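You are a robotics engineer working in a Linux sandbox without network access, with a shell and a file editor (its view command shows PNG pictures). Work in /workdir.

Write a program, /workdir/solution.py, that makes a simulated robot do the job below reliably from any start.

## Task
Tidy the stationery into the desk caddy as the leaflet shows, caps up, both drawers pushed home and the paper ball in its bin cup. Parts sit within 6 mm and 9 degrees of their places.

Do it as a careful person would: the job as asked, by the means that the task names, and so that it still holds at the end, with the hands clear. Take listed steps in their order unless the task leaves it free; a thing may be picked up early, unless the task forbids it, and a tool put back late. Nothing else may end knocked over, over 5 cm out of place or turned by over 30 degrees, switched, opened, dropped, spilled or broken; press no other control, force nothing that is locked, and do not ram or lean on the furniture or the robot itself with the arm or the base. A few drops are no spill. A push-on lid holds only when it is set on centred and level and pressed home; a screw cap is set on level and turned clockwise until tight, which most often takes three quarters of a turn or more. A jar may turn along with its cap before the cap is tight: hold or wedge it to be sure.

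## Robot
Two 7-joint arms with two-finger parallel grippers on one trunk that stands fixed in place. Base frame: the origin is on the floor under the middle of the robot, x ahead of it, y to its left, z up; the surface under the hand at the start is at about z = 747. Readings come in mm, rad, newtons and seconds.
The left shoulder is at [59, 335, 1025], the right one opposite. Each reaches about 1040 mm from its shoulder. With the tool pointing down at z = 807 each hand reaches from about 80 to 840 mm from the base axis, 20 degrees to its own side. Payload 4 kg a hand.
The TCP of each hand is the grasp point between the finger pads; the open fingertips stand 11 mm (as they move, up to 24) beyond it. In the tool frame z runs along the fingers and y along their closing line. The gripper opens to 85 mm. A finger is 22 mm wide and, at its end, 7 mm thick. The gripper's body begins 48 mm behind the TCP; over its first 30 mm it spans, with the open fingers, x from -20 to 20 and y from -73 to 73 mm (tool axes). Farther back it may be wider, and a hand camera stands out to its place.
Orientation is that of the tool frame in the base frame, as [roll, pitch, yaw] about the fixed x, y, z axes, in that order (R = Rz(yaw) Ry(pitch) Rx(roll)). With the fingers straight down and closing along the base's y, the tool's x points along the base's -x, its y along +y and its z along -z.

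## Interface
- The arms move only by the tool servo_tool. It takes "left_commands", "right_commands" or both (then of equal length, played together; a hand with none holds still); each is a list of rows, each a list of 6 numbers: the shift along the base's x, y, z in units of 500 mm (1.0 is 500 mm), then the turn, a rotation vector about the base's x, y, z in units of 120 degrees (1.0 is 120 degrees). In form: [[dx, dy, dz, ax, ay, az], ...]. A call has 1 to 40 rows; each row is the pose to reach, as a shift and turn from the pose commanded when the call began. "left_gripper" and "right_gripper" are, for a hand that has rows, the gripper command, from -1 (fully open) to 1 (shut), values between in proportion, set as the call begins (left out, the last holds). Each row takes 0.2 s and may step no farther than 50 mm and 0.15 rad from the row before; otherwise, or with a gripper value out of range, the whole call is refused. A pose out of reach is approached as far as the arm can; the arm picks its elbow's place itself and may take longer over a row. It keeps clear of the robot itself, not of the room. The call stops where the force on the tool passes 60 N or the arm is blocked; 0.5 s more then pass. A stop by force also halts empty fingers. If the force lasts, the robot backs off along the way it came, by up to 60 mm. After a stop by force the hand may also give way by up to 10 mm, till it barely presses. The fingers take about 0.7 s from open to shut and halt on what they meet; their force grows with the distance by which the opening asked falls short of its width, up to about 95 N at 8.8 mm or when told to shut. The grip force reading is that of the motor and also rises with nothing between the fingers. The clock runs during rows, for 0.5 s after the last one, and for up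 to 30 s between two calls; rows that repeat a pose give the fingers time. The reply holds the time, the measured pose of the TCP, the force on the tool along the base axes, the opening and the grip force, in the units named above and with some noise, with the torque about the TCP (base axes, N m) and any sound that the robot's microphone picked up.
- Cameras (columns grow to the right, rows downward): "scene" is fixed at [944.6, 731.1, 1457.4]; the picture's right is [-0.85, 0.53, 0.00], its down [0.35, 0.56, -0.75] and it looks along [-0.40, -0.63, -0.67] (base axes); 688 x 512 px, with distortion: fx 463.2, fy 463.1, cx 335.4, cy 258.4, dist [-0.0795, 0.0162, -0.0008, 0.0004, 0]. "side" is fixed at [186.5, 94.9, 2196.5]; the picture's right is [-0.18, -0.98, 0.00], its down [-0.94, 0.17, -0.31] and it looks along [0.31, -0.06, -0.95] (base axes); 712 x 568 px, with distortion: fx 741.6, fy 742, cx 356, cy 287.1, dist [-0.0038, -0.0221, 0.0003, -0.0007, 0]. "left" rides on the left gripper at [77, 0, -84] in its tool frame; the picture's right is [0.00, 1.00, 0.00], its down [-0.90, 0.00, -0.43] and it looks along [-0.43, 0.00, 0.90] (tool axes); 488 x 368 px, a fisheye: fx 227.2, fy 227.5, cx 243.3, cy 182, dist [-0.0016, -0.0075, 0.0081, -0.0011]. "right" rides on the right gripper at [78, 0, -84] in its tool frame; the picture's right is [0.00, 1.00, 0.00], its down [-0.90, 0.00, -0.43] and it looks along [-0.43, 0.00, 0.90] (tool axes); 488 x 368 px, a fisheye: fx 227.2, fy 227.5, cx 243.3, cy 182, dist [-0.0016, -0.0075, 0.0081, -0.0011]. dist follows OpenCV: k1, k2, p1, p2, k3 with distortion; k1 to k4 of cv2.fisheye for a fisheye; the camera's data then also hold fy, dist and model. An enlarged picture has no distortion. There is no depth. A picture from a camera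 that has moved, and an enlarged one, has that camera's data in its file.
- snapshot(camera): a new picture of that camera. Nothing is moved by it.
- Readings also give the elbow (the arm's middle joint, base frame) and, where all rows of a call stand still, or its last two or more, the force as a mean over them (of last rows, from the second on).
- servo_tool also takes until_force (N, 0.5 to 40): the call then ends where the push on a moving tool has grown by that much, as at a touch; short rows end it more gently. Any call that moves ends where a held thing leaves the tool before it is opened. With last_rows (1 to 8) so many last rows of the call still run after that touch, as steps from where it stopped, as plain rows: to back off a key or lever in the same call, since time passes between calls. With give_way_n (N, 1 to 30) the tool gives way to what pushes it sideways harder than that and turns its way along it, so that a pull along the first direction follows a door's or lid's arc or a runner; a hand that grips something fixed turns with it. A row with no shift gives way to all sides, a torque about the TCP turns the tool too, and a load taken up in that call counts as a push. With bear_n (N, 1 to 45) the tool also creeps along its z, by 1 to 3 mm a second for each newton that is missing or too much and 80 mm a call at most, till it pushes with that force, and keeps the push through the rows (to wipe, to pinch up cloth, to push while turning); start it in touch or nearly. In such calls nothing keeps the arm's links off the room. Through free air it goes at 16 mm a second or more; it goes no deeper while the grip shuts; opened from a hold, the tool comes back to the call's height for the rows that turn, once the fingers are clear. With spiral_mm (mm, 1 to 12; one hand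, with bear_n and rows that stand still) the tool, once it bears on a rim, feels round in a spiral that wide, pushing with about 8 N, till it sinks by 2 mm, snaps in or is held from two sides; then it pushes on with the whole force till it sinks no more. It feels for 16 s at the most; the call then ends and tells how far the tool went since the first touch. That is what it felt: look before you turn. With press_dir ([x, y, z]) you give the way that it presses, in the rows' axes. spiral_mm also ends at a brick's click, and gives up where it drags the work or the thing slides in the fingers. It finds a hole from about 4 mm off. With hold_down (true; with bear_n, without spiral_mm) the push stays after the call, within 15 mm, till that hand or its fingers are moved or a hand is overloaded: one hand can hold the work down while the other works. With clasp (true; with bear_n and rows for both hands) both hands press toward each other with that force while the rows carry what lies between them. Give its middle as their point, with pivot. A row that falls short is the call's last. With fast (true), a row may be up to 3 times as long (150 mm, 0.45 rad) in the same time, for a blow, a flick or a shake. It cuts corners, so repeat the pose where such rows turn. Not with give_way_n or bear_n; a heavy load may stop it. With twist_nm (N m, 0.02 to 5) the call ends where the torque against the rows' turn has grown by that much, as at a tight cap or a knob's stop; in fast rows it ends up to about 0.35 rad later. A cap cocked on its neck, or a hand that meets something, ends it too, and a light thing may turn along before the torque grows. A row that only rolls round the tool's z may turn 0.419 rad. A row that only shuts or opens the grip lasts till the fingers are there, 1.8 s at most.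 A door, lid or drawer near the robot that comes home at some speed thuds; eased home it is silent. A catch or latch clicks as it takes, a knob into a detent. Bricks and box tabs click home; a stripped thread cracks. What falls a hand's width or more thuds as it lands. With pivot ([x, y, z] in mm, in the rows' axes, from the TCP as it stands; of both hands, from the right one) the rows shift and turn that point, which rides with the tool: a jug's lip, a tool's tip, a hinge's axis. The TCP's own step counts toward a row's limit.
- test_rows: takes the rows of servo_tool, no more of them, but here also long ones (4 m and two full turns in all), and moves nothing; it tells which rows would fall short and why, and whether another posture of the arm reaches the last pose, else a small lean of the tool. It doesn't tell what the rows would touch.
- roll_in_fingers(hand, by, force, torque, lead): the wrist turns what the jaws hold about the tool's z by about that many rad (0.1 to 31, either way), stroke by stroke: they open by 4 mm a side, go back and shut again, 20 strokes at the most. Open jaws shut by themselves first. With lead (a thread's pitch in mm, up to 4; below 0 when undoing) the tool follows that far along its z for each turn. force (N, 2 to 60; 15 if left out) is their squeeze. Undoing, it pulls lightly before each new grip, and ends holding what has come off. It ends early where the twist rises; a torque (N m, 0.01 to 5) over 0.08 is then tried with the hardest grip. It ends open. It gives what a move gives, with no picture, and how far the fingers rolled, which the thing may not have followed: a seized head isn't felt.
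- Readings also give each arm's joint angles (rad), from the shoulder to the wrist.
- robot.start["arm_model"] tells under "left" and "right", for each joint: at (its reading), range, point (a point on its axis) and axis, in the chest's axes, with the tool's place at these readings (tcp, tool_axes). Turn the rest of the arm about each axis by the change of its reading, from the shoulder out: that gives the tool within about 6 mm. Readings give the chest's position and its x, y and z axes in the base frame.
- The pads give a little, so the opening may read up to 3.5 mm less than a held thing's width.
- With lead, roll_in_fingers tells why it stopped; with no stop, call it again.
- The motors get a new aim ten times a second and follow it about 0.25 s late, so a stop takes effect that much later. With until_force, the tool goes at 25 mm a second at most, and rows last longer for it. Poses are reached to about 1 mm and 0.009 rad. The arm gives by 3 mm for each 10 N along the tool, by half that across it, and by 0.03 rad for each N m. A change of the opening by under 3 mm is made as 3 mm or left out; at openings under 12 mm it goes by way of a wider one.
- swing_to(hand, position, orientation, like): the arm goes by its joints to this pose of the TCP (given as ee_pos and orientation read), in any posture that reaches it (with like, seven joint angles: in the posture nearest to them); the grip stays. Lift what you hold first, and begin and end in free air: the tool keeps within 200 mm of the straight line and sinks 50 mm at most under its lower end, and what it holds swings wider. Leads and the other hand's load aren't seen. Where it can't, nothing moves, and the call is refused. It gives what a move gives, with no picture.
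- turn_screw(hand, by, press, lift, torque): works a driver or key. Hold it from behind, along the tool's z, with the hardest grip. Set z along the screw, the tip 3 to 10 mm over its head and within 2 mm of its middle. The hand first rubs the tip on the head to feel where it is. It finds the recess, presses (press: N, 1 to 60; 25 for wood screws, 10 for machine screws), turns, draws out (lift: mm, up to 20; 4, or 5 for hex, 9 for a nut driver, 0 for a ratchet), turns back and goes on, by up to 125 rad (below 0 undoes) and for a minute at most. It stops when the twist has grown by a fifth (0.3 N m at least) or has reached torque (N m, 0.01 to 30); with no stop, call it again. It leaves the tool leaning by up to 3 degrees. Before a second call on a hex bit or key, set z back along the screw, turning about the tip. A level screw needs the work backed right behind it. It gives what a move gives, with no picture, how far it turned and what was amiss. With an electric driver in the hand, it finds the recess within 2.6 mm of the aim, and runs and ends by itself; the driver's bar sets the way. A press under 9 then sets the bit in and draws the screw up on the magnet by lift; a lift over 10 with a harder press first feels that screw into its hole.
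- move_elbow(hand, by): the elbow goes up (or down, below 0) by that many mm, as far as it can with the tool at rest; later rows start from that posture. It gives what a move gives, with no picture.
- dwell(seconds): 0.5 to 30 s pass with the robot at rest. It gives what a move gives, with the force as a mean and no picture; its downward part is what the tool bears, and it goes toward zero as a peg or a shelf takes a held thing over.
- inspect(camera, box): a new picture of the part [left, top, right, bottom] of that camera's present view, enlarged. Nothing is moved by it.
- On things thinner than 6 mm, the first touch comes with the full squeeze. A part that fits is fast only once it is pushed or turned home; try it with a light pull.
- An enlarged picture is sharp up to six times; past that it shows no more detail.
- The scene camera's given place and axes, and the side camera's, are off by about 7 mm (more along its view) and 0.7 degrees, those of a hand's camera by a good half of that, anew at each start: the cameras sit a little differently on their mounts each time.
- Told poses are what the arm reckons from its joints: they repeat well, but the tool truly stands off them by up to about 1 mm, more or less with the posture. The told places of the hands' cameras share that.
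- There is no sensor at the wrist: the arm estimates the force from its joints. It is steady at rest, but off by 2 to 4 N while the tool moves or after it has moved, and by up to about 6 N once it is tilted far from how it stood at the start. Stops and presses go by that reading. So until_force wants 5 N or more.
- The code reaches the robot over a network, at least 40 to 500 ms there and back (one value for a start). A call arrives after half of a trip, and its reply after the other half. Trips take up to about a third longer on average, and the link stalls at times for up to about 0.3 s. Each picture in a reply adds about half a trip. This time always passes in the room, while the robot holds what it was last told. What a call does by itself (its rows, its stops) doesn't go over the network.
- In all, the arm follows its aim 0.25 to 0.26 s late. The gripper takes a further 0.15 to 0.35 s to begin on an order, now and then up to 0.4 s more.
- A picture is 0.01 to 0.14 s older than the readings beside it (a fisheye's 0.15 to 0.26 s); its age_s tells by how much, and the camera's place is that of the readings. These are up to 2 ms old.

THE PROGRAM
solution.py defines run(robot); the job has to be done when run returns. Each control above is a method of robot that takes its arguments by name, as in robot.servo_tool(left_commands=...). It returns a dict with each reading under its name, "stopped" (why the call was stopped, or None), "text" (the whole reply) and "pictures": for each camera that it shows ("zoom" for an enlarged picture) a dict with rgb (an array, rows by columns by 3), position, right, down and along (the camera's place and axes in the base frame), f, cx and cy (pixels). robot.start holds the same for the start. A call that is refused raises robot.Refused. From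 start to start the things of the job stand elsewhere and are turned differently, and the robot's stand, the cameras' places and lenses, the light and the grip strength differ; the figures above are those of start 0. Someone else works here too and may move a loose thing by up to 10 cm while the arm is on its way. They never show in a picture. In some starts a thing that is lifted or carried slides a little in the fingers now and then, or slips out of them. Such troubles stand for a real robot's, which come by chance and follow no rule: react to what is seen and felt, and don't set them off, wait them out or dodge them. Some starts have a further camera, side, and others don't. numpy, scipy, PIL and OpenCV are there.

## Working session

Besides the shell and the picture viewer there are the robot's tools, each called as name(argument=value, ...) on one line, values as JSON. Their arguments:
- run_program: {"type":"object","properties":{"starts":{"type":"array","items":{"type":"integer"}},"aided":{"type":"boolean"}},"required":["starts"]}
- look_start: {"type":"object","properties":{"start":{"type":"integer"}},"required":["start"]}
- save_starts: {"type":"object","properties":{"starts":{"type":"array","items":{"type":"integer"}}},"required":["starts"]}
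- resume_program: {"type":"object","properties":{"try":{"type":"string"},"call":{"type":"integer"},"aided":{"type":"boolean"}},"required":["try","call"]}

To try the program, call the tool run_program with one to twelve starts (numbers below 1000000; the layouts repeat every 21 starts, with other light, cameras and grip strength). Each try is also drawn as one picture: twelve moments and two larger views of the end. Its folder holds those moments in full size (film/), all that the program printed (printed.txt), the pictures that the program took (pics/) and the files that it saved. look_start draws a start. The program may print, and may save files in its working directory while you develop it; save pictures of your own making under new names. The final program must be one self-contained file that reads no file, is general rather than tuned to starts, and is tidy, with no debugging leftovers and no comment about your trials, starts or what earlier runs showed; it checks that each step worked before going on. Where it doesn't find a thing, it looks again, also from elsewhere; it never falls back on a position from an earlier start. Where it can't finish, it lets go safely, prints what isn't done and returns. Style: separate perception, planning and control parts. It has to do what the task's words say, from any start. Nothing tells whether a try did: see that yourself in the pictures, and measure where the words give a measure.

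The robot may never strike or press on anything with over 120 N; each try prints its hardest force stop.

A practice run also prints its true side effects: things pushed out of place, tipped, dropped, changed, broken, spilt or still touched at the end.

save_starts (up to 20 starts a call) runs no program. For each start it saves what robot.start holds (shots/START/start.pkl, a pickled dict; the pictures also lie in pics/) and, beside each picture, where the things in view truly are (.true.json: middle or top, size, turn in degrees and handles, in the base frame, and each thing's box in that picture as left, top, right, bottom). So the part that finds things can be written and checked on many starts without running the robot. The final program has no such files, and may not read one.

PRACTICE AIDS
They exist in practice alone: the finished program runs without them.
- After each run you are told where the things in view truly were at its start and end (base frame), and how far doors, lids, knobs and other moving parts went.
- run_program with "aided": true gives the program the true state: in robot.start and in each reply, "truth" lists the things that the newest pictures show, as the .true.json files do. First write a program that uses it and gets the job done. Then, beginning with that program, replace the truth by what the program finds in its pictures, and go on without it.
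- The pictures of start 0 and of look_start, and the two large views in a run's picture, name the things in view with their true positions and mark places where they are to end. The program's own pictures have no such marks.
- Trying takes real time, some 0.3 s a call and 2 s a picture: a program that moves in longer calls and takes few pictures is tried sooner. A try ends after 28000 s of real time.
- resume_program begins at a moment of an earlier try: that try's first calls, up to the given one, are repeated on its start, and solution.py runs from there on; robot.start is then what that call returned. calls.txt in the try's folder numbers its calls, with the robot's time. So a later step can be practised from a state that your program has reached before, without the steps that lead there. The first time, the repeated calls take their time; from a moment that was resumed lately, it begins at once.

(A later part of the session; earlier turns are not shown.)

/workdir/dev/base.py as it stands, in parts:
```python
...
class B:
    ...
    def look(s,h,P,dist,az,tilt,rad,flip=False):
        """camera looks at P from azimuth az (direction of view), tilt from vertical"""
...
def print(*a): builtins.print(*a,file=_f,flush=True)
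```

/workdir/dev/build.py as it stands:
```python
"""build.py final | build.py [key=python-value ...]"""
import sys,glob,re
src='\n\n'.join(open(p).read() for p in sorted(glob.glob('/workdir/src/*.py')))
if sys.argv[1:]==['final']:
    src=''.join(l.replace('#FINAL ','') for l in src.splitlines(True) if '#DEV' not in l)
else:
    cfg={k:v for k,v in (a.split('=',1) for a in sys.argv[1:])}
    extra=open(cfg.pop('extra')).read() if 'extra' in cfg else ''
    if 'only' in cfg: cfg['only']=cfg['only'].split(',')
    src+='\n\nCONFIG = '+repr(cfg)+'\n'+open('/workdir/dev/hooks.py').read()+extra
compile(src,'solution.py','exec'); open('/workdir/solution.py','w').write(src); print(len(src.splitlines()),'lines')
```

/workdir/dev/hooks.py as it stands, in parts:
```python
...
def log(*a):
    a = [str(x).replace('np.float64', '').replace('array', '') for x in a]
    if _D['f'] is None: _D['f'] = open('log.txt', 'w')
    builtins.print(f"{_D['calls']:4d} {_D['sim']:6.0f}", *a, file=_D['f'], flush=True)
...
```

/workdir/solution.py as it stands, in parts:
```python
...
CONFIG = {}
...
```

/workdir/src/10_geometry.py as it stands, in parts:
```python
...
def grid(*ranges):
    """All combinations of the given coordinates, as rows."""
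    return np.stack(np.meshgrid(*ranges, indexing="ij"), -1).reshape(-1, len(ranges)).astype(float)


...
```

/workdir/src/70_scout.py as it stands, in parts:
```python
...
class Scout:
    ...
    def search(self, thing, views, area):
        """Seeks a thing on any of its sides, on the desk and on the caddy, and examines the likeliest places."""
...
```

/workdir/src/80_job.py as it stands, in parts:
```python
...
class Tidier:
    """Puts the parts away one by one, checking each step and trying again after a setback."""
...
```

View /workdir/runs/015_start74/film.png

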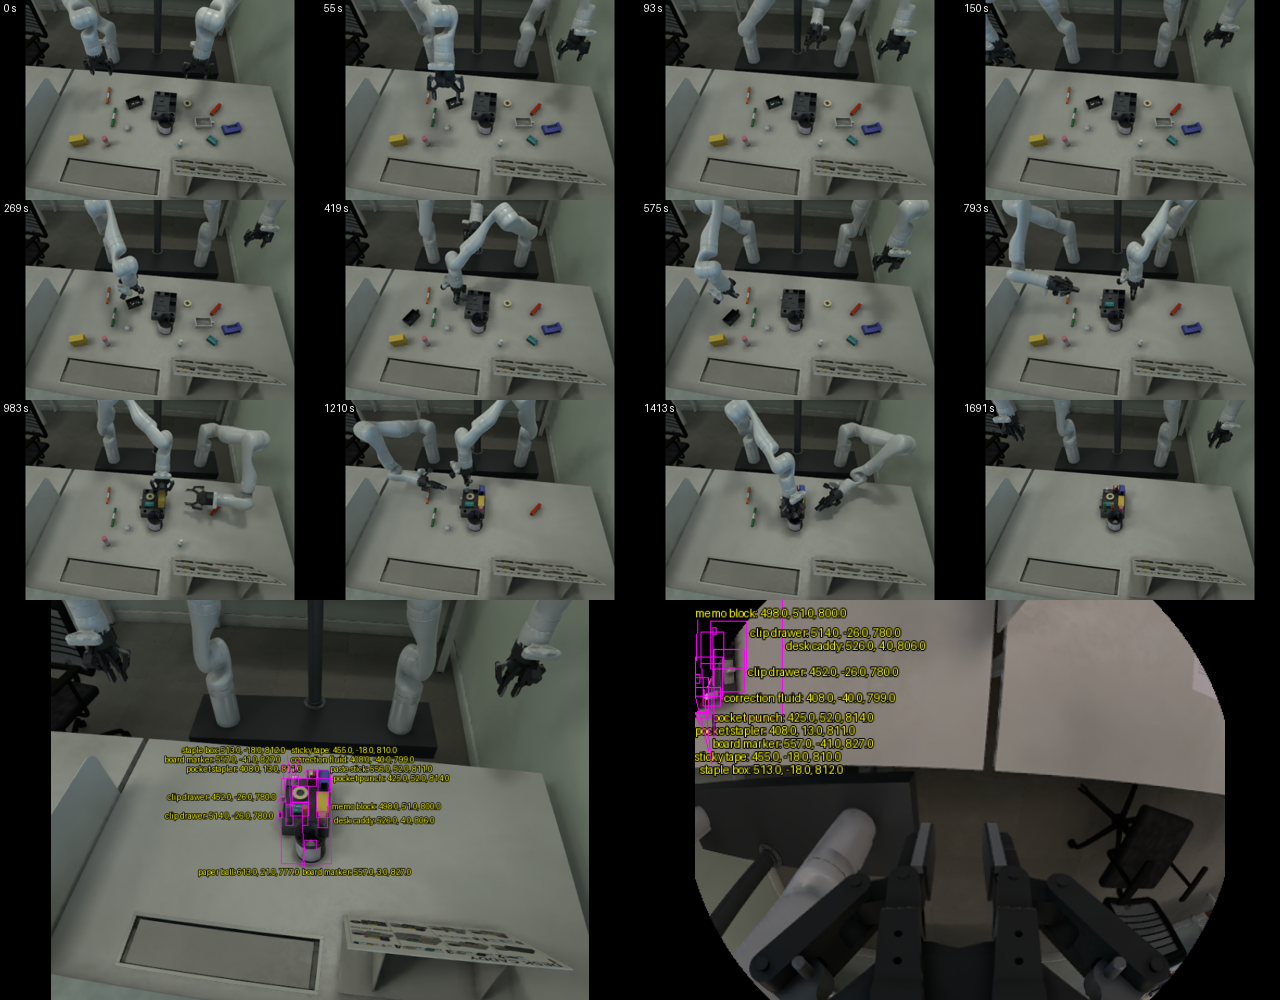

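```bash
cd /workdir && awk '$1>=165 && $1<=262' runs/015_start74/log.txt | cut -c1-190 | grep -v PRINT
```

```text
 165    320    swing l [498.3  85.1 881.8] qerr 0.01 perr 1.1 0.0 
 166    323    swing l [595.9 339.3 834.3] qerr 0.02 perr 0.8 0.2 
 168    324 glance grey drawer 0.74 2.0 0.6 | err [-0.48  0.8   0.01] dyaw -0 tilt 0
 169    328    line  l 14 [  0.49  -2.11 -55.5 ] [596.7 336.2 778.4] F [-0.2, -0.4, -0.3] w 65.2 0.1  
 170    329    line  l 1 [0. 0. 0.] [596.8 336.2 778.5] F [-0.2, -0.6, -0.1] w 56.4 16.8 52.9 
 171    331    line  l 5 [ 0.19 -0.32 44.97] [596.9 336.3 824. ] F [-0.1, 0.3, -2.0] w 56.4 16.6  
 173    332 held grey drawer 0.65 [-0.04 -0.23  0.21 -0.03  0.07  0.13] False | err [ 0.01 -1.11  0.01] dyaw -0 tilt 0
 173    332 plan grey drawer 0.5 l0/w55@[463. -24. 786.]out40 rt 323
 174    336    swing l [558.7 179.3 868.9] qerr 0.0 perr 0.2 16.5 
 175    339    swing l [486.2  58.1 923.5] qerr 0.01 perr 0.6 16.8 
 176    341    swing l [458.7 -93.7 855.8] qerr 0.01 perr 0.8 16.2 
 177    343    line  l 5 [  0.01   0.23 -69.99] [458.7 -93.4 785.8] F [-0.2, -0.3, -0.1] w 56.4 16.7  
 180    348    swing r [ 360.8 -258.  1146. ] qerr 0.04 perr 0.3 0.1 
 181    350    swing r [ 342.7 -181.6 1079.7] qerr 0.04 perr 0.8 0.0 
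 182    353    swing r [ 281.2  -59.3 1041.9] qerr 0.03 perr 0.4 0.1 
 184    354 held grey drawer 0.75 [ 0.12 -0.29  0.92  0.41 -0.12 -0.09] 0.6 | err [-0.13 -0.4   0.04] dyaw 0 tilt 1
 185    355    line  l 1 [ 0.04  0.02 -0.92] [458.7 -92.8 784.8] F [-0.4, 0.0, -0.7] w 56.4 16.3  
 188    356 held grey drawer 0.73 [ 0.08 -0.51 -0.03 -0.14  0.15 -0.  ] 0.61 | err [-0.03 -0.31 -0.25] dyaw 0 tilt 0
 188    356 miss  14.3 [ -4.67 -69.69   0.01  -0.2    0.31   0.  ] 
 189    358    line  l 3 [ 0.76 11.41 -0.26] [460.1 -81.7 785.5] F [-1.0, 0.1, -0.3] w 56.4 17.1  
 192    360 held grey drawer 0.75 [-0.36  0.44 -0.58  0.18 -0.08 -0.07] 0.62 | err [-0.01  0.17 -0.18] dyaw 0 tilt 0
 192    360 miss  2.9 [ -3.66 -58.29   0.03  -0.14   0.25  -0.13] 
 193    362    line  l 7 [0.99 9.72 0.44] [460.8 -71.8 784.9] F [-0.6, -0.6, -0.5] w 56.4 16.8  
 196    364 held grey drawer 0.73 [ 0.19  0.33  0.46 -0.1   0.16 -0.02] 0.55 | err [-0.04  0.44  0.73] dyaw 0 tilt 0
 196    364 miss  -7.7 [ -2.49 -47.73   0.    -0.17  -0.06  -0.15] 
 196    364 entered  False -7.7 
 197    367    line  l 11 [ 2.43 43.74 -0.39] [463.  -27.5 784.6] F [-0.2, -0.5, -1.1] w 56.4 16.5  
 198    369    line  l 5 [0.32 4.3  0.07] [463.6 -23.7 784.2] F [-0.3, 0.2, -1.0] w 56.4 16.4  
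 201    373    swing r [ 275.9  -51.5 1034.7] qerr 0.03 perr 0.3 0.1 
 202    375    swing r [ 268.6  -43.1 1026.9] qerr 0.04 perr 0.3 0.0 
 204    376 held grey drawer 0.74 [-0.03 -0.22 -0.3  -0.31  0.08  0.14] 0.33 | err [ 0.75  0.41 -0.27] dyaw 0 tilt 0
 204    376 SETBACK grey drawer the caddy isn't where it was | err [ 0.75  0.41 -0.27] dyaw 0 tilt 0
 206    376 search  caddy [((0.69), ([499.,  71., 759.])), ((0.44), ([492.,  28., 761.]))] 
 208    376 examine caddy False [(0.7), (0.26), (0.24), (0.24), (0.23), (0.23)] | err [-0.67 -0.76  0.79] dyaw 0 tilt 0 s 1.0129/1.017 foot 757.0
 208    376 plan grey drawer 0.5 l0/w55@[463. -24. 786.]out40 rt 380
 209    382    line  l 6 [ 0.02 -0.24 79.47] [463.3 -24.3 864.3] F [-0.5, -0.7, -3.2] w 56.0 16.3  
 210    386    swing r [ 351.9 -236.8  992.6] qerr 0.01 perr 0.9 0.1 
 211    388    swing r [ 326.7 -378.2  999.8] qerr 0.03 perr 0.6 0.0 
 212    391    swing r [ 294.  -463.4 1027.4] qerr 0.09 perr 0.3 0.1 
 213    394    swing r [ 260.  -559.7 1088. ] qerr 0.01 perr 0.4 0.0 
 214    396    swing l [458.1 -93.9 855.7] qerr 0.01 perr 0.5 16.6 
 215    397    line  l 5 [  0.03   0.15 -70.02] [458.1 -93.8 786.9] F [-1.7, -0.9, 0.7] w 56.4 16.8  
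 218    401    line  r 8 [  0.1    0.41 119.94] [ 260.7 -559.5 1207.7] F [0.6, 0.2, -0.7] w 65.2 0.0  
 219    404    swing r [ 554.9 -478.2 1417. ] qerr 0.09 perr 0.9 0.0 
 220    406    swing r [ 474.5 -258.8 1232.3] qerr 0.02 perr 0.7 0.1 
 221    408    swing r [ 341.2 -180.2 1173.4] qerr 0.02 perr 0.5 0.1 
 222    411    swing r [ 267.7  -12.1 1027.6] qerr 0.04 perr 0.5 0.2 
 224    412 held grey drawer 0.51 [-0.28  0.84 -3.    0.03 -0.17  0.03] 0.08 | err [-0.09  0.16 -0.46] dyaw 0 tilt 1
 224    412 SETBACK grey drawer the caddy isn't where it was | err [-0.09  0.16 -0.46] dyaw 0 tilt 1
 226    412 search  caddy [((0.74), ([495.,  30., 757.])), ((0.48), ([496.,  34., 756.]))] 
 228    412 examine caddy False [(0.68), (0.18), (0.17), (0.17), (0.16), (0.16)] | err [-1.62 -0.52  0.83] dyaw 0 tilt 0 s 1.0129/1.017 foot 757.0
 228    412 plan grey drawer 0.5 l0/w55@[458. -67. 789.]out40 rt 425
 229    419    line  l 1 [-0.48 -0.37 10.1 ] [457.5 -93.  795.4] F [0.0, -0.5, -3.1] w 56.0 17.1  
 230    421    swing r [ 335.8 -316.4 1009.7] qerr 0.1 perr 0.3 0.1 
 231    425    swing r [ 234.5 -442.4 1005.9] qerr 0.05 perr 0.6 0.0 
 232    426    swing r [ 260.1 -559.8 1087.2] qerr 0.01 perr 0.6 0.1 
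 233    427    line  l 1 [-0.44 -0.17  9.61] [457.8 -93.7 805.2] F [-0.2, -0.1, -3.8] w 56.0 16.7  
 234    429    swing l [ 454.7 -136.3  858.6] qerr 0.01 perr 0.3 16.8 
 235    430    line  l 5 [  0.08   0.04 -70.02] [ 455.3 -136.5  790.1] F [-2.0, -1.6, 1.6] w 56.0 16.7  
 238    434    line  r 8 [  0.07   0.34 119.78] [ 260.  -560.1 1207.5] F [0.9, -2.4, -1.1] w 65.2 0.1  
 239    436    swing r [ 538.8 -479.4 1401.9] qerr 0.11 perr 0.9 0.0 
 240    439    swing r [ 447.6 -266.2 1216.5] qerr 0.04 perr 0.8 0.2 
 241    441    swing r [ 318.3 -207.5 1167.4] qerr 0.11 perr 0.8 0.0 
 242    443    swing r [ 263.1  -54.1 1027.5] qerr 0.07 perr 0.5 0.0 
 244    445 held grey drawer 0.56 [ 0.18 -0.28 -2.18 -1.91 -0.19 -0.15] 0.07 | err [ 0.7   0.85 -0.16] dyaw 0 tilt 1
 244    445 SETBACK grey drawer the caddy isn't where it was | err [ 0.7   0.85 -0.16] dyaw 0 tilt 1
 246    445 search  caddy [((0.71), ([485.,   4., 758.])), ((0.44), ([475.,   3., 758.]))] 
 248    445 examine caddy False [(0.61), (0.15), (0.15), (0.14), (0.14), (0.13)] | err [-0.73 -0.79  0.9 ] dyaw -0 tilt 0 s 1.0129/1.017 foot 757.0
 248    445 plan grey drawer 0.5 l2/w55@[459. -96. 790.]out40 rt 470
 249    453    line  l 5 [-0.17  0.28 70.6 ] [ 454.7 -136.5  859.6] F [-0.3, -0.4, -2.9] w 56.0 16.7  
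 250    456    swing r [ 311.2 -320.3 1001.2] qerr 0.08 perr 0.6 0.0 
 251    459    swing r [ 233.8 -427.9 1000.8] qerr 0.07 perr 0.8 0.1 
 252    460    swing r [ 260.3 -560.7 1087.5] qerr 0.0 perr 0.8 0.0 
 253    461    line  l 1 [ 0.06 -0.25  9.7 ] [ 454.8 -136.3  868.8] F [-1.0, -1.6, -3.5] w 56.4 16.6  
 254    463    swing l [ 460.9 -165.1  859.3] qerr 0.02 perr 0.7 16.3 
 255    464    line  l 5 [ -0.    -0.06 -69.79] [ 460.6 -165.8  790.3] F [0.0, -1.3, 2.2] w 56.4 16.8  
 258    468    line  r 9 [ -0.09   0.41 120.19] [ 260.2 -559.2 1208.1] F [0.7, -0.5, 0.6] w 65.2 0.1  
 259    471    swing r [ 527.2 -476.  1403.2] qerr 0.04 perr 1.1 0.1 
 260    473    swing r [ 439.  -268.8 1231.7] qerr 0.04 perr 1.1 0.1 
 261    476    swing r [ 303.6 -226.  1164.8] qerr 0.02 perr 0.6 0.0 
 262    478    swing r [ 260.8  -82.5 1027.3] qerr 0.08 perr 0.9 0.0 
```

```bash
cd /workdir && awk '$1>=300 && $1<=346' runs/015_start64/log.txt | cut -c1-230 | grep -v 'PRINT\|swing'; echo; awk '$1>=745 && $1<=812' runs/015_start64/log.txt | cut -c1-170 | grep -v 'PRINT\|swing'; echo;  awk '$1>=800 && $1<=850' runs/015_start74/log.txt | cut -c1-170 | grep -v 'PRINT\|swing'; cat dev/cat.py
```

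```text
 300    508    line  l 14 [ 21.33  16.77 -48.65] [742.  302.9 783.9] F [-1.8, 1.4, 0.7] w 64.8 0.1  
 301    509    line  l 1 [0. 0. 0.] [742.3 302.1 784.3] F [-1.7, -0.7, 0.6] w 54.0 6.4 51.5 
 302    511    line  l 5 [ 0.27 -0.43 45.46] [742.7 302.5 829.7] F [-1.4, -0.2, -0.7] w 54.0 5.9  
 304    512 held staple box 0.78 [ 1.86  1.23 -1.77  0.37 -0.15 -0.02] False | err [ 1.35  1.22 -1.29] dyaw 180 tilt 0
 304    512 plan staple box 0.4 l30/w54@[641. -46. 831.]out0 rt 501
 310    528    line  l 1 [ 0.17 -0.   -9.92] [640.4 -46.1 850.2] F [-0.3, 0.8, -1.0] w 54.0 6.2  
 313    531    line  r 4 [-0.07 -0.38 50.12] [ 260.1 -560.2 1137.2] F [-0.1, 0.4, -0.9] w 29.2 0.3  
 320    546 held staple box 0.71 [-0.44  1.49  1.59  0.49  0.31  0.23] 0.75 | err [ 0.34  0.   -0.23] dyaw -180 tilt 0
 321    548    line  l 4 [  0.83  -0.94 -12.96] [641.7 -47.3 836.8] F [-1.3, 1.9, -0.4] w 54.0 6.6  
 324    549 held staple box 0.68 [ 0.23  0.31 -0.08  0.1  -0.01  0.06] 0.74 | err [-0.13  0.1  -0.71] dyaw -180 tilt 0
 324    549 miss  2.7 [ 0.62 -0.22  7.39  0.37  0.34  0.1 ] 
 325    551    line  l 6 [-0.52 -0.06 -7.67] [641.6 -47.2 830. ] F [0.9, 0.5, -0.1] w 54.0 6.6  
 328    552 held staple box 0.55 [-0.48  0.   -0.21 -0.48  0.13  0.04] 0.72 | err [-0.62  0.14 -0.63] dyaw -180 tilt 0
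 328    552 miss  -4.0 [-0.04 -0.38  0.64 -0.59  0.33  0.14] 
 328    552 entered  False -4.0 
 329    555    line  l 2 [ 0.37 -0.13 -0.56] [642.3 -47.2 830.2] F [1.4, 0.6, 3.4] w 50.8 0.0  
 329    555 SETBACK staple box the staple box slipped out of the fingers | err [ 0.21  0.27 -0.51] dyaw -180 tilt 0
 330    556    line  l 6 [ 0.56 -0.06 80.86] [641.4 -47.4 839.4] F [1.2, 0.8, -0.2] w 52.4 0.5  stopped in row 1 (left hand): the held thing left the tool; the commanded pose is now the measured one
 330    556 SETBACK staple box the left arm was stopped: stopped in row 1 (left hand): the held thing left the tool; the commanded pose is now the measured one | err [ 0.21  0.27 -0.51] dyaw -180 tilt 0
 331    558    line  l 5 [ 0.  0. 70.] [641.4 -47.3 909.6] F [0.1, 1.8, -2.1] w 52.0 0.0  
 336    564 search  staple box [] 
 336    564 search  staple box [] 
 336    564 search  staple box [((0.7), ([639., -58., 800.])), ((0.7), ([639., -58., 820.]))] 
 341    572 examine staple box False [(0.48)] | err [ 1.29  0.43 -1.23] dyaw 1 tilt 0
 343    572 examine staple box True [(0.5)] | err [ 1.53  0.49 -1.09] dyaw 1 tilt 0
 344    572 glance caddy 0.76 0.5 0.3 | err [-0.02 -0.17 -0.78] dyaw 0 tilt 0 s 1.0167/1.021 foot 756.0
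 345    572 glance paste stick 0.78 3.3 0.1 | err [-0.6   0.51 -0.5 ] dyaw 170 tilt 0
 346    572 glance paper ball 0.59 2.6 0.0 | err [-1.02  0.37  1.45] dyaw 73 tilt 0
 346    572 DONE staple box [0.2 1.2 2.1] | err [ 1.53  0.49 -1.09] dyaw 1 tilt 0
 346    572 CHECKPOINT tape rt 573 cpu 62

 745   1173 examine paper ball True [(0.6)] | err [-0.12 -3.07  1.02] dyaw 72 tilt 0
 746   1173 glance orange marker 0.79 0.6 0.6 | err [-0.18  1.36 -0.92] dyaw 180 tilt 90
 747   1173 glance green marker 0.65 1.6 0.8 | err [-0.27 -0.02 -1.59] dyaw 180 tilt 90
 747   1173 plan paper ball 1.8 r15/w34@[ 557. -267.  785.] > r15/w34@[ 681. -161.  858.]out70 rt 1039
 748   1175    line  r 1 [0. 0. 0.] [ 558.2 -319.1  922.4] F [-2.7, 1.4, -2.2] w 43.6 0.1 43.5 
 754   1188 glance paper ball 0.57 0.3 0.0 | err [-0.12 -3.07  1.02] dyaw 72 tilt 0
 755   1192    line  r 14 [ 10.67   9.54 -53.21] [ 556.5 -266.6  784.8] F [-2.6, -0.5, 0.1] w 43.6 0.1  
 756   1193    line  r 1 [0. 0. 0.] [ 556.5 -266.7  785. ] F [-2.2, 0.1, 0.2] w 28.8 3.2 27.5 
 757   1195    line  r 1 [0. 0. 0.] [ 556.7 -266.9  784.5] F [-2.6, -0.3, -0.4] w 25.9 0.1 24.5 
 758   1196    line  r 1 [0. 0. 0.] [ 556.9 -266.9  784.1] F [-2.3, -0.3, -0.8] w 43.9 0.0 43.5 
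 759   1198    line  r 7 [-10.42  -9.71  52.53] [ 546.1 -276.1  837.3] F [-0.9, 0.4, 0.5] w 43.9 0.1  
 759   1198 SETBACK paper ball the fingers didn't close on the part as they should | err [-0.14 -2.73  0.95] dyaw 72 tilt 0
 766   1208 examine paper ball True [(0.58)] | err [-1.52 -0.11  1.3 ] dyaw 84 tilt 0
 767   1208 glance green marker 0.65 1.2 0.7 | err [-0.27 -0.02 -1.59] dyaw 180 tilt 90
 767   1208 plan paper ball 1.8 r15/w34@[ 559. -266.  785.] > r15/w34@[ 681. -161.  858.]out70 rt 1061
 768   1210    line  r 1 [0. 0. 0.] [ 530.1 -314.5  921.7] F [-2.5, 0.2, -2.1] w 43.9 0.0 43.5 
 773   1219 glance paper ball 0.64 0.7 0.0 | err [-1.52 -0.11  1.3 ] dyaw 84 tilt 0
 774   1222    line  r 14 [ 10.69   8.11 -53.12] [ 558.8 -266.1  784.3] F [-0.8, 0.9, -2.6] w 43.9 0.0  
 775   1224    line  r 1 [0. 0. 0.] [ 559.1 -266.2  784.8] F [-1.0, 0.7, -0.5] w 37.3 0.0 27.5 stopped in row 1 (right hand): the held thing left the tool; the commanded 
 776   1225    line  r 1 [0. 0. 0.] [ 559.1 -266.2  785.3] F [-1.1, 0.7, 0.7] w 27.5 5.7 24.5 
 777   1227    line  r 5 [ 0.45  0.01 45.53] [ 559.  -266.4  829.8] F [-0.3, 1.4, -0.5] w 27.5 5.2  
 779   1228 held paper ball 0.47 [ 2.65  1.55  0.02 -0.88  1.4  -0.03] False | err [-0.18  2.1  -0.22] dyaw 85 tilt 0
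 779   1228 plan paper ball 1.4 r17/w34@[ 678. -162.  858.]out70 rt 1072
 787   1240 held paper ball 0.73 [-1.09 -1.04 -3.75  0.5  -0.75  0.01] 0.76 | err [ 0.44  1.87 -2.71] dyaw 84 tilt 2
 787   1240 plan paper ball 1.5 r16/w34@[ 680. -161.  862.]out70 rt 1083
 791   1243 held paper ball 0.76 [ 0.11 -0.59 -0.61  0.33 -0.29  0.  ] 0.78 | err [-0.44  0.63 -3.79] dyaw 84 tilt 1
 792   1244    line  r 3 [ -0.04   0.51 -10.16] [ 679.8 -161.   890.1] F [-0.3, 0.7, -0.8] w 27.5 5.4  
 795   1245 held paper ball 0.75 [ 0.35 -0.26 -0.38  0.16 -0.06 -0.02] 0.8 | err [ 0.64  0.14 -3.58] dyaw 84 tilt 1
 795   1245 miss  3.0 [ 0.22 -0.48 26.81 -0.07 -0.04  0.18] 
 796   1248    line  r 7 [-0.27  0.37 -9.7 ] [ 679.7 -161.1  879.8] F [-1.5, 0.2, 0.6] w 27.5 5.8  
 799   1249 held paper ball 0.78 [-0.45 -0.44 -1.35  0.2  -0.3  -0.02] 0.76 | err [ 0.01 -0.46 -5.23] dyaw 84 tilt 1
 799   1249 miss  -8.7 [-0.28 -0.74 15.13  0.15 -0.33  0.16] 
 799   1249 entered  False -8.7 
 800   1250    line  r 3 [  0.54   0.47 -11.34] [ 679.9 -159.8  868.9] F [-2.2, -0.7, -0.6] w 27.5 5.5  
 801   1252    line  r 5 [ 0.08 -0.13 -4.56] [ 680.3 -159.8  864.5] F [-1.8, -0.6, 0.8] w 27.5 5.8  
 804   1253 held paper ball 0.72 [-0.19 -0.23  0.15  0.08 -0.04 -0.02] 0.77 | err [-0.71 -0.46 -4.41] dyaw 85 tilt 1
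 804   1253 miss  -23.9 [-0.19  0.25 -0.03  0.13  0.01 -0.17] 
 805   1254    line  r 1 [0. 0. 0.] [ 680.4 -160.1  864.5] F [-1.7, -0.9, 1.0] w 43.6 0.1 43.5 
 806   1256    line  r 7 [-13.91  -3.1   53.29] [ 666.3 -162.7  918.5] F [-2.8, -0.9, -1.6] w 43.6 0.0  
 811   1260 examine paper ball True [(0.7)] | err [0.17 0.91 0.55] dyaw 19 tilt 20
 811   1260 DONE paper ball [-0.1 19.5  0.3] | err [0.17 0.91 0.55] dyaw 19 tilt 20
 811   1260 CHECKPOINT orange marker rt 1105 cpu 87

 801   1312 examine stapler True [(0.7)] | err [0.06 0.15 0.29] dyaw -144 tilt 90
 801   1312 DONE stapler [-0.   0.7  0.4] | err [0.06 0.15 0.29] dyaw -144 tilt 90
 801   1312 CHECKPOINT paper ball rt 1218 cpu 95
 805   1316 examine paper ball True [(0.73)] | err [0.49 0.07 0.59] dyaw 95 tilt 0
 806   1316 glance caddy 0.76 0.7 0.1 | err [-0.52 -0.03  0.42] dyaw 0 tilt 0 s 1.0129/1.017 foot 757.0
 807   1316 glance green marker 0.69 2.0 0.2 | err [ 0.35 -0.56 -0.8 ] dyaw -180 tilt 90
 807   1316 plan paper ball 1.8 r15/w33@[ 649. -135.  784.] > r15/w33@[614.  22. 859.]out70 rt 1225
 808   1320    line  r 1 [0. 0. 0.] [ 610.8 -252.5  871.5] F [-1.5, -1.9, 0.8] w 43.6 0.0 43.4 
 812   1326 glance paper ball 0.59 0.5 0.0 | err [0.49 0.07 0.59] dyaw 95 tilt 0
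 813   1329    line  r 14 [ 12.59   6.17 -53.13] [ 648.4 -134.8  784.5] F [0.2, -1.1, 1.1] w 43.6 0.1  
 814   1331    line  r 1 [0. 0. 0.] [ 648.3 -134.5  784.5] F [0.1, -1.1, 1.1] w 28.0 1.9 27.4 
 815   1333    line  r 1 [0. 0. 0.] [ 648.3 -134.4  784.6] F [0.1, -1.0, 1.3] w 26.0 8.5 24.4 stopped in row 1 (right hand): the held thing left the tool; the commanded p
 816   1335    line  r 5 [-0.15  0.18 45.22] [ 648.3 -134.4  830. ] F [0.3, -1.1, 1.0] w 25.2 4.3  
 818   1336 held paper ball 0.7 [ 19.98   7.67  21.87  12.14 -33.11   0.01] False | err [11.33  5.95 18.82] dyaw 84 tilt 9
 818   1336 plan paper ball inf  rt 1240
 818   1336 SETBACK paper ball no way to move the paper ball | err [11.33  5.95 18.82] dyaw 84 tilt 9
 818   1336 plan paper ball inf  rt 1240
 819   1340    line  r 15 [ -0.2    0.1  -57.83] [ 648.9 -133.   782.6] F [1.4, -1.2, 2.5] w 24.8 3.9  stopped in row 15 (right hand): the force on the tool changed by as
 820   1342    line  r 1 [0. 0. 0.] [ 647.8 -134.3  782.6] F [2.2, -1.7, 2.8] w 43.2 0.0 43.4 
 821   1344    line  r 7 [-14.47  -6.22  53.12] [ 633.7 -140.4  835.4] F [0.9, -1.0, 1.0] w 43.2 0.0  
 822   1346    line  r 5 [-0.51 -0.83 69.77] [ 632.8 -141.6  905.3] F [0.6, -1.9, 0.7] w 43.2 0.0  
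 826   1349 search  paper ball [((0.6), ([ 651., -136.,  758.])), ((0.44), ([ 644., -123.,  758.]))] 
 836   1372 examine paper ball False [(0.68)] | err [0.47 1.27 1.24] dyaw 117 tilt 0
 836   1372 plan paper ball 1.8 r15/w33@[ 648. -133.  785.] > r15/w33@[614.  22. 859.]out70 rt 1270
 837   1374    line  r 1 [0. 0. 0.] [ 624.  -216.3  907.5] F [-1.2, -3.0, -0.5] w 43.2 0.1 43.4 
 841   1379 glance paper ball 0.6 1.1 0.0 | err [0.47 1.27 1.24] dyaw 117 tilt 0
 842   1383    line  r 14 [ 12.51   3.8  -53.14] [ 646.7 -134.1  785. ] F [-0.7, -2.0, 2.0] w 43.2 0.1  
 843   1384    line  r 1 [0. 0. 0.] [ 646.6 -134.   785.3] F [-0.8, -1.9, 2.1] w 28.0 2.2 27.4 
 844   1386    line  r 1 [0. 0. 0.] [ 646.6 -134.   785.2] F [-0.8, -2.0, 2.2] w 24.4 4.2 24.4 
 845   1387    line  r 5 [-0.21 -0.39 45.19] [ 646.6 -134.6  830.6] F [-0.3, -1.8, -0.2] w 24.4 3.8  
 847   1388 held paper ball 0.53 [-1.32 -0.63  0.31  0.28 -0.58  0.02] False | err [-1.9   1.25  0.95] dyaw 113 tilt 7
 847   1388 plan paper ball 1.3 r14/w33@[616.  22. 859.]out70 rt 1282
"""cat.py folder name... -> my/a.png (pictures packed in rows, 3 wide unless W=)"""
import sys,glob,cv2,numpy as np,os
W=int(os.environ.get('W',3)); S=int(os.environ.get('S',400)); tiles=[]
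for n in sys.argv[2:]:
    for f in sorted(glob.glob(f'/workdir/runs/{sys.argv[1]}*/v*{n}*.jpg')):
        im=cv2.imread(f)
        for r in range(0,im.shape[0],488):
            for c in range(0,im.shape[1],488):
                t=cv2.resize(im[r:r+488,c:c+488],(S,S),interpolation=cv2.INTER_AREA); cv2.putText(t,os.path.basename(f)[1:-4],(4,14),0,.45,(255,0,255),1); tiles.append(t)
while len(tiles)%W: tiles.append(0*tiles[0])
cv2.imwrite('/workdir/my/a.png',np.vstack([np.hstack(tiles[i:i+W]) for i in range(0,len(tiles),W)]))
```

```bash
cd /workdir && W=5 S=300 python3 dev/cat.py 015_start74 0204 0818 0847 && cp my/a.png my/b.png && W=5 S=300 python3 dev/cat.py 015_start64 0304 0754 0779 0799 0745 0343 && python3 -c "
import cv2,numpy as np
cv2.imwrite('my/a.png',np.vstack([cv2.imread('my/b.png'),cv2.imread('my/a.png')]))"; grep -h 'line ' runs/015_start*/log.txt | grep -c 'left the tool'; grep -h 'left the tool' runs/015_start*/log.txt | grep -v 'SETBACK\|PRINT' | cut -c1-120
```

```text
3
 330    556    line  l 6 [ 0.56 -0.06 80.86] [641.4 -47.4 839.4] F [1.2, 0.8, -0.2] w 52.4 0.5  stopped in row 1 (left h
 775   1224    line  r 1 [0. 0. 0.] [ 559.1 -266.2  784.8] F [-1.0, 0.7, -0.5] w 37.3 0.0 27.5 stopped in row 1 (right h
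 815   1333    line  r 1 [0. 0. 0.] [ 648.3 -134.4  784.6] F [0.1, -1.0, 1.3] w 26.0 8.5 24.4 stopped in row 1 (right ha
 237    521    swing l [670.3  23.2 892.8] qerr 0.23 perr 36.7 0.1 stopped (left hand): the held thing left the tool; th
```

View /workdir/my/a.png

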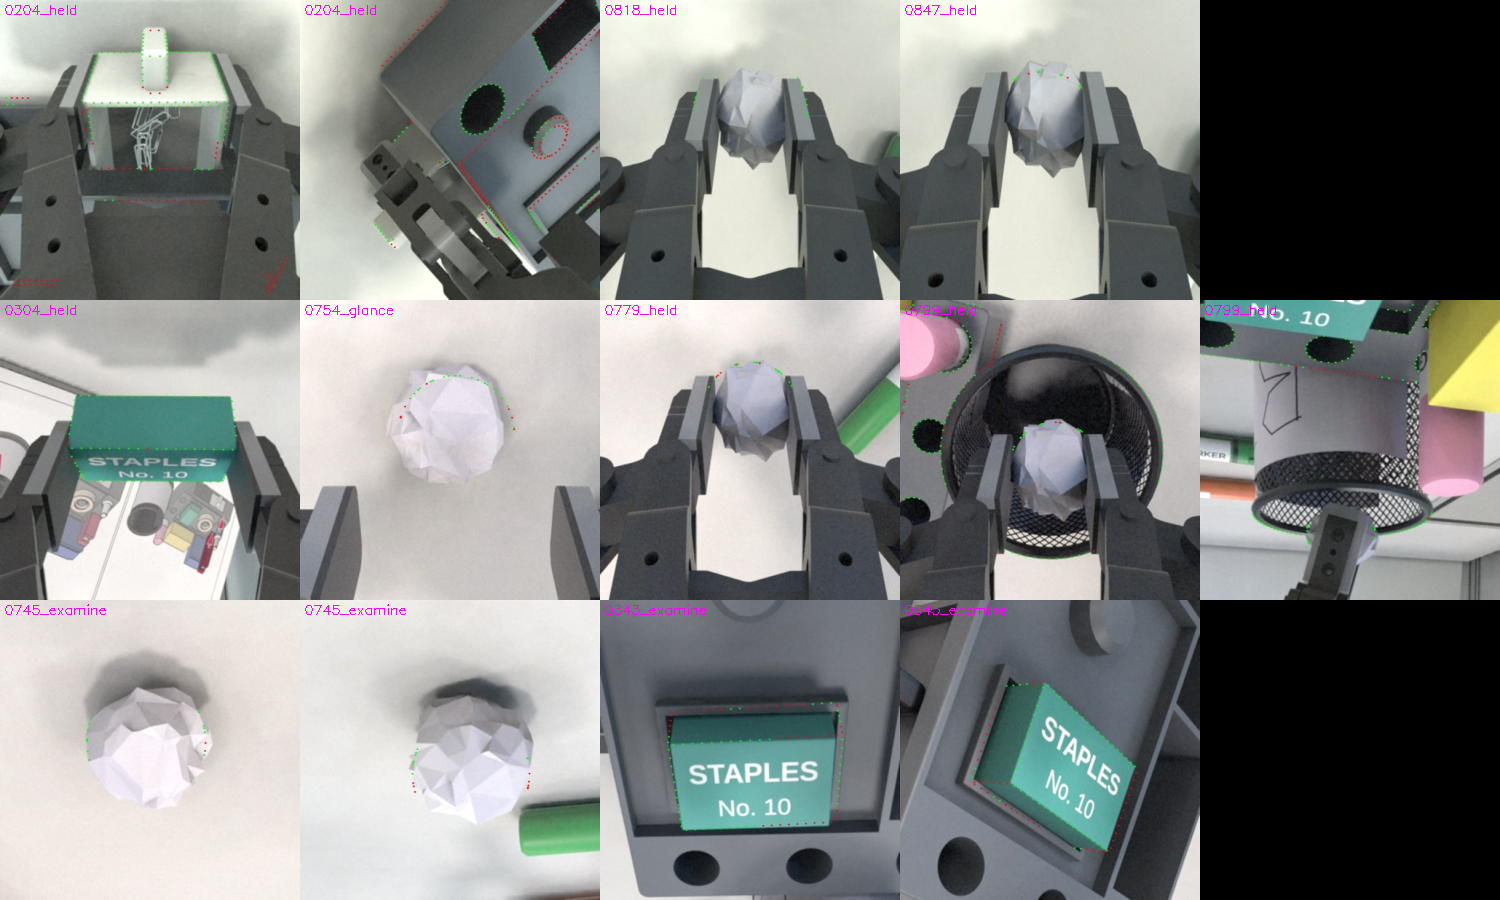

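```bash
cd /workdir && ls my | head -50; ls runs/006_start1* runs/002_start1 runs/004_start1 | head -40; grep -n 'memo' runs/015_start64/log.txt | head -8 | cut -c1-120
```

```text
a.png
b.png
c.png
cal7.pkl
scenes0.png
scenes1.png
scenes2.png
runs/004_start1:
calls.txt
film.png
printed.txt
solution.py

runs/006_start10:
calls.txt
film.png
printed.txt
solution.py

runs/006_start11:
calls.txt
film.png
printed.txt
solution.py

runs/006_start12:
calls.txt
film.png
printed.txt
solution.py
48:  83    140 tiles memo block 0.82 | err [ 0.23  0.01 -1.92] dyaw 180 tilt 0
396: 483    777 CHECKPOINT memo block rt 740 cpu 71
401: 491    791 examine memo block False [(0.82)] | err [0.31 0.04 0.44] dyaw 180 tilt 0
408: 497    791 plan memo block 1.1 r30/w35@[ 715. -388.  836.] > r30/w35@[710. -51. 841.]out0 rt 752
412: 502    799 glance memo block 0.89 0.9 0.1 | err [0.31 0.04 0.44] dyaw 180 tilt 0
416: 507    806 held memo block 0.8 [-0.11 -0.02 -1.28  0.05  0.19  0.01] False | err [ 0.26  0.1  -1.03] dyaw 180 tilt 
417: 507    806 plan memo block 0.6 r30/w35@[710. -52. 842.]out0 rt 763
426: 519    830 held memo block 0.84 [ 0.24  0.12  1.07  0.03 -0.2   0.02] 0.83 | err [-0.36  0.16 -0.86] dyaw -180 tiltls: cannot access 'runs/002_start1': No such file or directory
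```

```bash
cd /workdir && cat > dev/x_leaflet.py <<'E'
def _main(robot):
    job = Tidier(robot)
    for i, (y, z) in enumerate(((110, 810), (250, 810), (130, 930), (230, 930))):
        c = np.array([791 + (z - 755) / 1.73 + (258 - y) * 0.07, y, z])
        pts = c + grid([0], (-55, 55), [0]); pts = np.r_[pts + (28, 0, 48), pts - (28, 0, 48)]
        v = job.scout.look(pts, [], lambda s: 8 * (1 - s @ np.array([-.87, 0, .5])), ['left'], (330, 400))
        cv2.imwrite(f'v000{i}_leaf.jpg', v.image[:, :, ::-1].astype(np.uint8))
CONFIG['main'] = _main
E
python3 dev/build.py extra=dev/x_leaflet.py
```

```text
2679 lines
```

run_program(starts=[20], aided=true)

```text
start 20: the program ran to its end; ended at 14 s after 10 calls; force stops 0; side effects: none; picture: runs/016_start20/film.png
truly, at the start (base frame, mm): desk caddy middle [792.0, -90.0, 804.0], turned 168.0 degrees; pocket punch middle [612.0, 294.0, 772.0], turned 93.0 degrees; pocket stapler middle [706.0, 408.0, 769.0], turned -106.0 degrees; memo block middle [744.0, -352.0, 791.0], turned 110.0 degrees; paste stick middle [647.0, -254.0, 802.0], turned 123.0 degrees; correction fluid middle [608.0, 188.0, 791.0], turned -56.0 degrees; board marker middle [459.0, -283.0, 764.0], turned -83.0 degrees; board marker middle [599.0, -374.0, 764.0], turned 117.0 degrees; sticky tape middle [535.0, 437.0, 762.0], turned -115.0 degrees; staple box middle [705.0, 296.0, 764.0], turned -105.0 degrees; clip drawer middle [705.0, 115.0, 772.0], turned -52.0 degrees; clip drawer middle [531.0, -42.0, 772.0], turned -121.0 degrees; paper ball middle [520.0, -159.0, 771.0], turned -107.0 degrees
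truly, at the end (base frame, mm): desk caddy middle [792.0, -90.0, 804.0], turned 168.0 degrees; pocket punch middle [612.0, 294.0, 772.0], turned 93.0 degrees; pocket stapler middle [706.0, 408.0, 769.0], turned -106.0 degrees; memo block middle [744.0, -352.0, 791.0], turned 110.0 degrees; paste stick middle [647.0, -254.0, 802.0], turned 123.0 degrees; correction fluid middle [608.0, 188.0, 791.0], turned -56.0 degrees; board marker middle [459.0, -283.0, 764.0], turned -83.0 degrees; board marker middle [599.0, -374.0, 764.0], turned 117.0 degrees; sticky tape middle [535.0, 437.0, 762.0], turned -115.0 degrees; staple box middle [705.0, 296.0, 764.0], turned -105.0 degrees; clip drawer middle [705.0, 115.0, 772.0], turned -52.0 degrees; clip drawer middle [531.0, -42.0, 772.0], turned -121.0 degrees; paper ball middle [520.0, -159.0, 771.0], turned -107.0 degrees; desk caddy leaflet middle [886.0, 258.0, 885.0], turned -86.0 degrees
```

```bash
cd /workdir && cat runs/016_start20/log.txt | tail -3; W=4 S=400 python3 dev/cat.py 016 leaf && cp my/a.png my/b.png && W=4 S=400 python3 dev/cat.py 015_start64 review 0502 && python3 -c "
import cv2,numpy as np
cv2.imwrite('my/a.png',np.vstack([cv2.imread('my/b.png'),cv2.imread('my/a.png')]))"
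```

```text
   6     10    swing l [ 594.6   56.6 1089.9] qerr 0.01 perr 0.6 0.1 
   7     12    swing l [ 723.1  128.7 1100.6] qerr 0.05 perr 0.1 0.0 
  10     13 END rt 8 cpu 1
```

View /workdir/my/a.png

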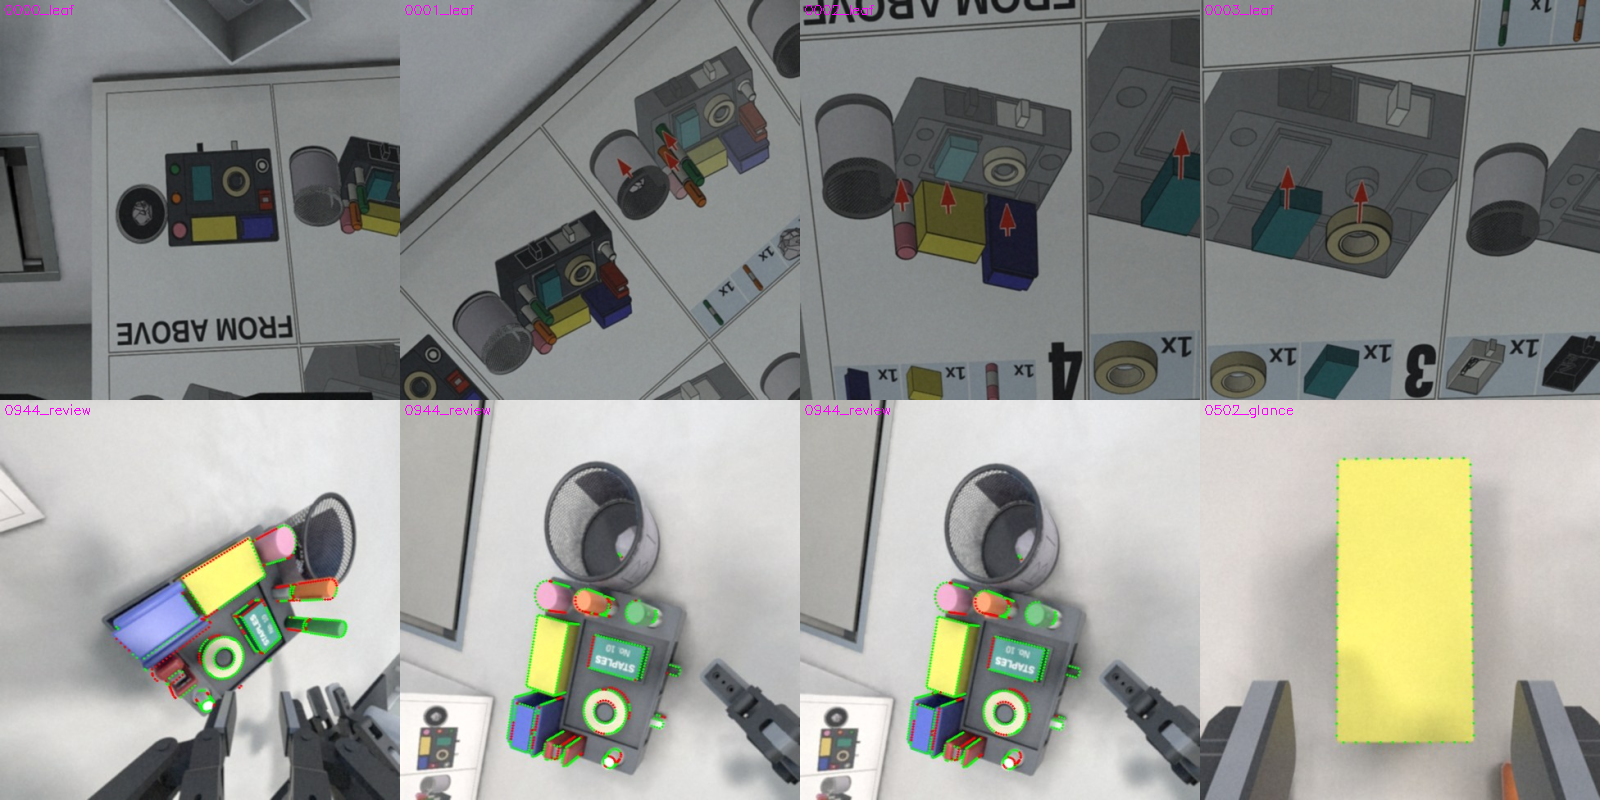

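```bash
cd /workdir && awk '$1>=231 && $1<=243' runs/015_start83/log.txt | cut -c1-200 | grep -v PRINT; python3 - <<'E'
import re
for s in (64,83,76,74):
    part=None; seq={}
    for l in open(f'/workdir/runs/015_start{s}/log.txt'):
        m=re.search(r'CHECKPOINT (.*) rt',l)
        if m: part=m.group(1)
        m=re.search(r'line  (\w).* F \[(.*)\] w ([\d.]+) ([\d.]+)',l)
        if m and float(m.group(4))>1 and part: seq.setdefault(part,[]).append((float(m.group(3)),float(m.group(4)),float(m.group(2).split(',')[2])))
    print(s, '; '.join(f"{p[:6]} w{v[0][0]:.0f} f{min(x[1] for x in v):.1f}-{max(x[1] for x in v):.1f} fz{max(x[2] for x in v):.0f}" for p,v in seq.items() if 'drawer' not in p))
E
sed -n 327,331p runs/015_start64/calls.txt | cut -c1-400
```

```text
 231    510    line  l 14 [ 30.44  25.63 -38.64] [675.3  92.1 787.3] F [-0.2, -0.5, 1.6] w 64.4 0.1  
 232    512    line  l 1 [0. 0. 0.] [675.   91.6 787.7] F [-0.3, -0.5, 1.8] w 55.2 22.6 51.7 
 233    514    line  l 5 [-0.23 -0.26 45.25] [674.7  91.3 833.1] F [0.8, 1.1, -1.4] w 55.2 22.8  
 235    515 held grey drawer 0.8 [ 0.37  0.02 -0.57  0.56 -0.76 -0.2 ] False | err [ 0.83  0.5  -0.85] dyaw -0 tilt 0
 235    515 plan grey drawer 0.9 l44/w54@[ 712. -111.  796.]out40 rt 424
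 236    519    swing l [667.8  57.8 859. ] qerr 0.03 perr 0.3 22.6 
 237    521    swing l [670.3  23.2 892.8] qerr 0.23 perr 36.7 0.1 stopped (left hand): the held thing left the tool; the commanded pose is now the measured one
 237    521 SETBACK grey drawer the grey drawer slipped out of the fingers | err [ -5.98 -86.02  44.43] dyaw -28 tilt 0
 240    523 search  grey drawer [((0.61), ([667.,  56., 754.])), ((0.6), ([684.,  61., 755.]))] 
 241    529    swing l [652.   54.  890.7] qerr 0.01 perr 0.5 0.1 
 242    531    swing l [661.8  73.2 928.5] qerr 0.02 perr 0.4 0.1 
64 staple w54 f5.9-6.6 fz1; tape w48 f20.7-21.4 fz1; punch w57 f16.6-17.3 fz1; memo b w35 f17.1-18.0 fz1; paste  w26 f16.7-17.7 fz1; correc w15 f18.4-19.2 fz1; staple w22 f16.6-21.2 fz0; paper  w29 f3.2-5.8 fz1; orange w17 f16.7-17.6 fz1; green  w16 f20.1-21.1 fz1
83 staple w32 f25.6-26.9 fz3; tape w48 f35.6-47.6 fz3; punch w56 f22.2-24.0 fz4; memo b w34 f23.7-24.4 fz2; paste  w25 f16.2-17.1 fz2; correc w14 f16.4-17.3 fz4; staple w21 f23.1-24.0 fz6; paper  w27 f1.1-4.8 fz3; orange w17 f17.4-18.0 fz2; green  w17 f17.0-18.0 fz2
76 staple w54 f10.1-10.7 fz9; tape w48 f16.9-23.1 fz2; punch w57 f17.1-23.1 fz-0; memo b w35 f17.3-18.1 fz2; paste  w25 f16.6-17.4 fz2; correc w15 f17.5-18.5 fz1; staple w22 f17.1-17.9 fz3; paper  w31 f12.4-12.8 fz3; orange w17 f17.0-17.4 fz2; green  w16 f16.8-17.6 fz1
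74 staple w54 f11.6-12.1 fz0; tape w49 f19.9-20.8 fz3; punch w57 f15.8-17.0 fz2; memo b w35 f16.7-17.3 fz2; paste  w25 f20.1-21.0 fz3; correc w15 f19.9-20.9 fz2; staple w22 f16.0-16.5 fz4; paper  w28 f1.9-8.5 fz3; orange w17 f19.8-20.8 fz3; green  w16 f19.8-20.4 fz3
327 552.3 s inspect
328 552.5 s inspect
329 555.1 s servo_tool
330 555.9 s servo_tool
331 557.5 s servo_tool
```

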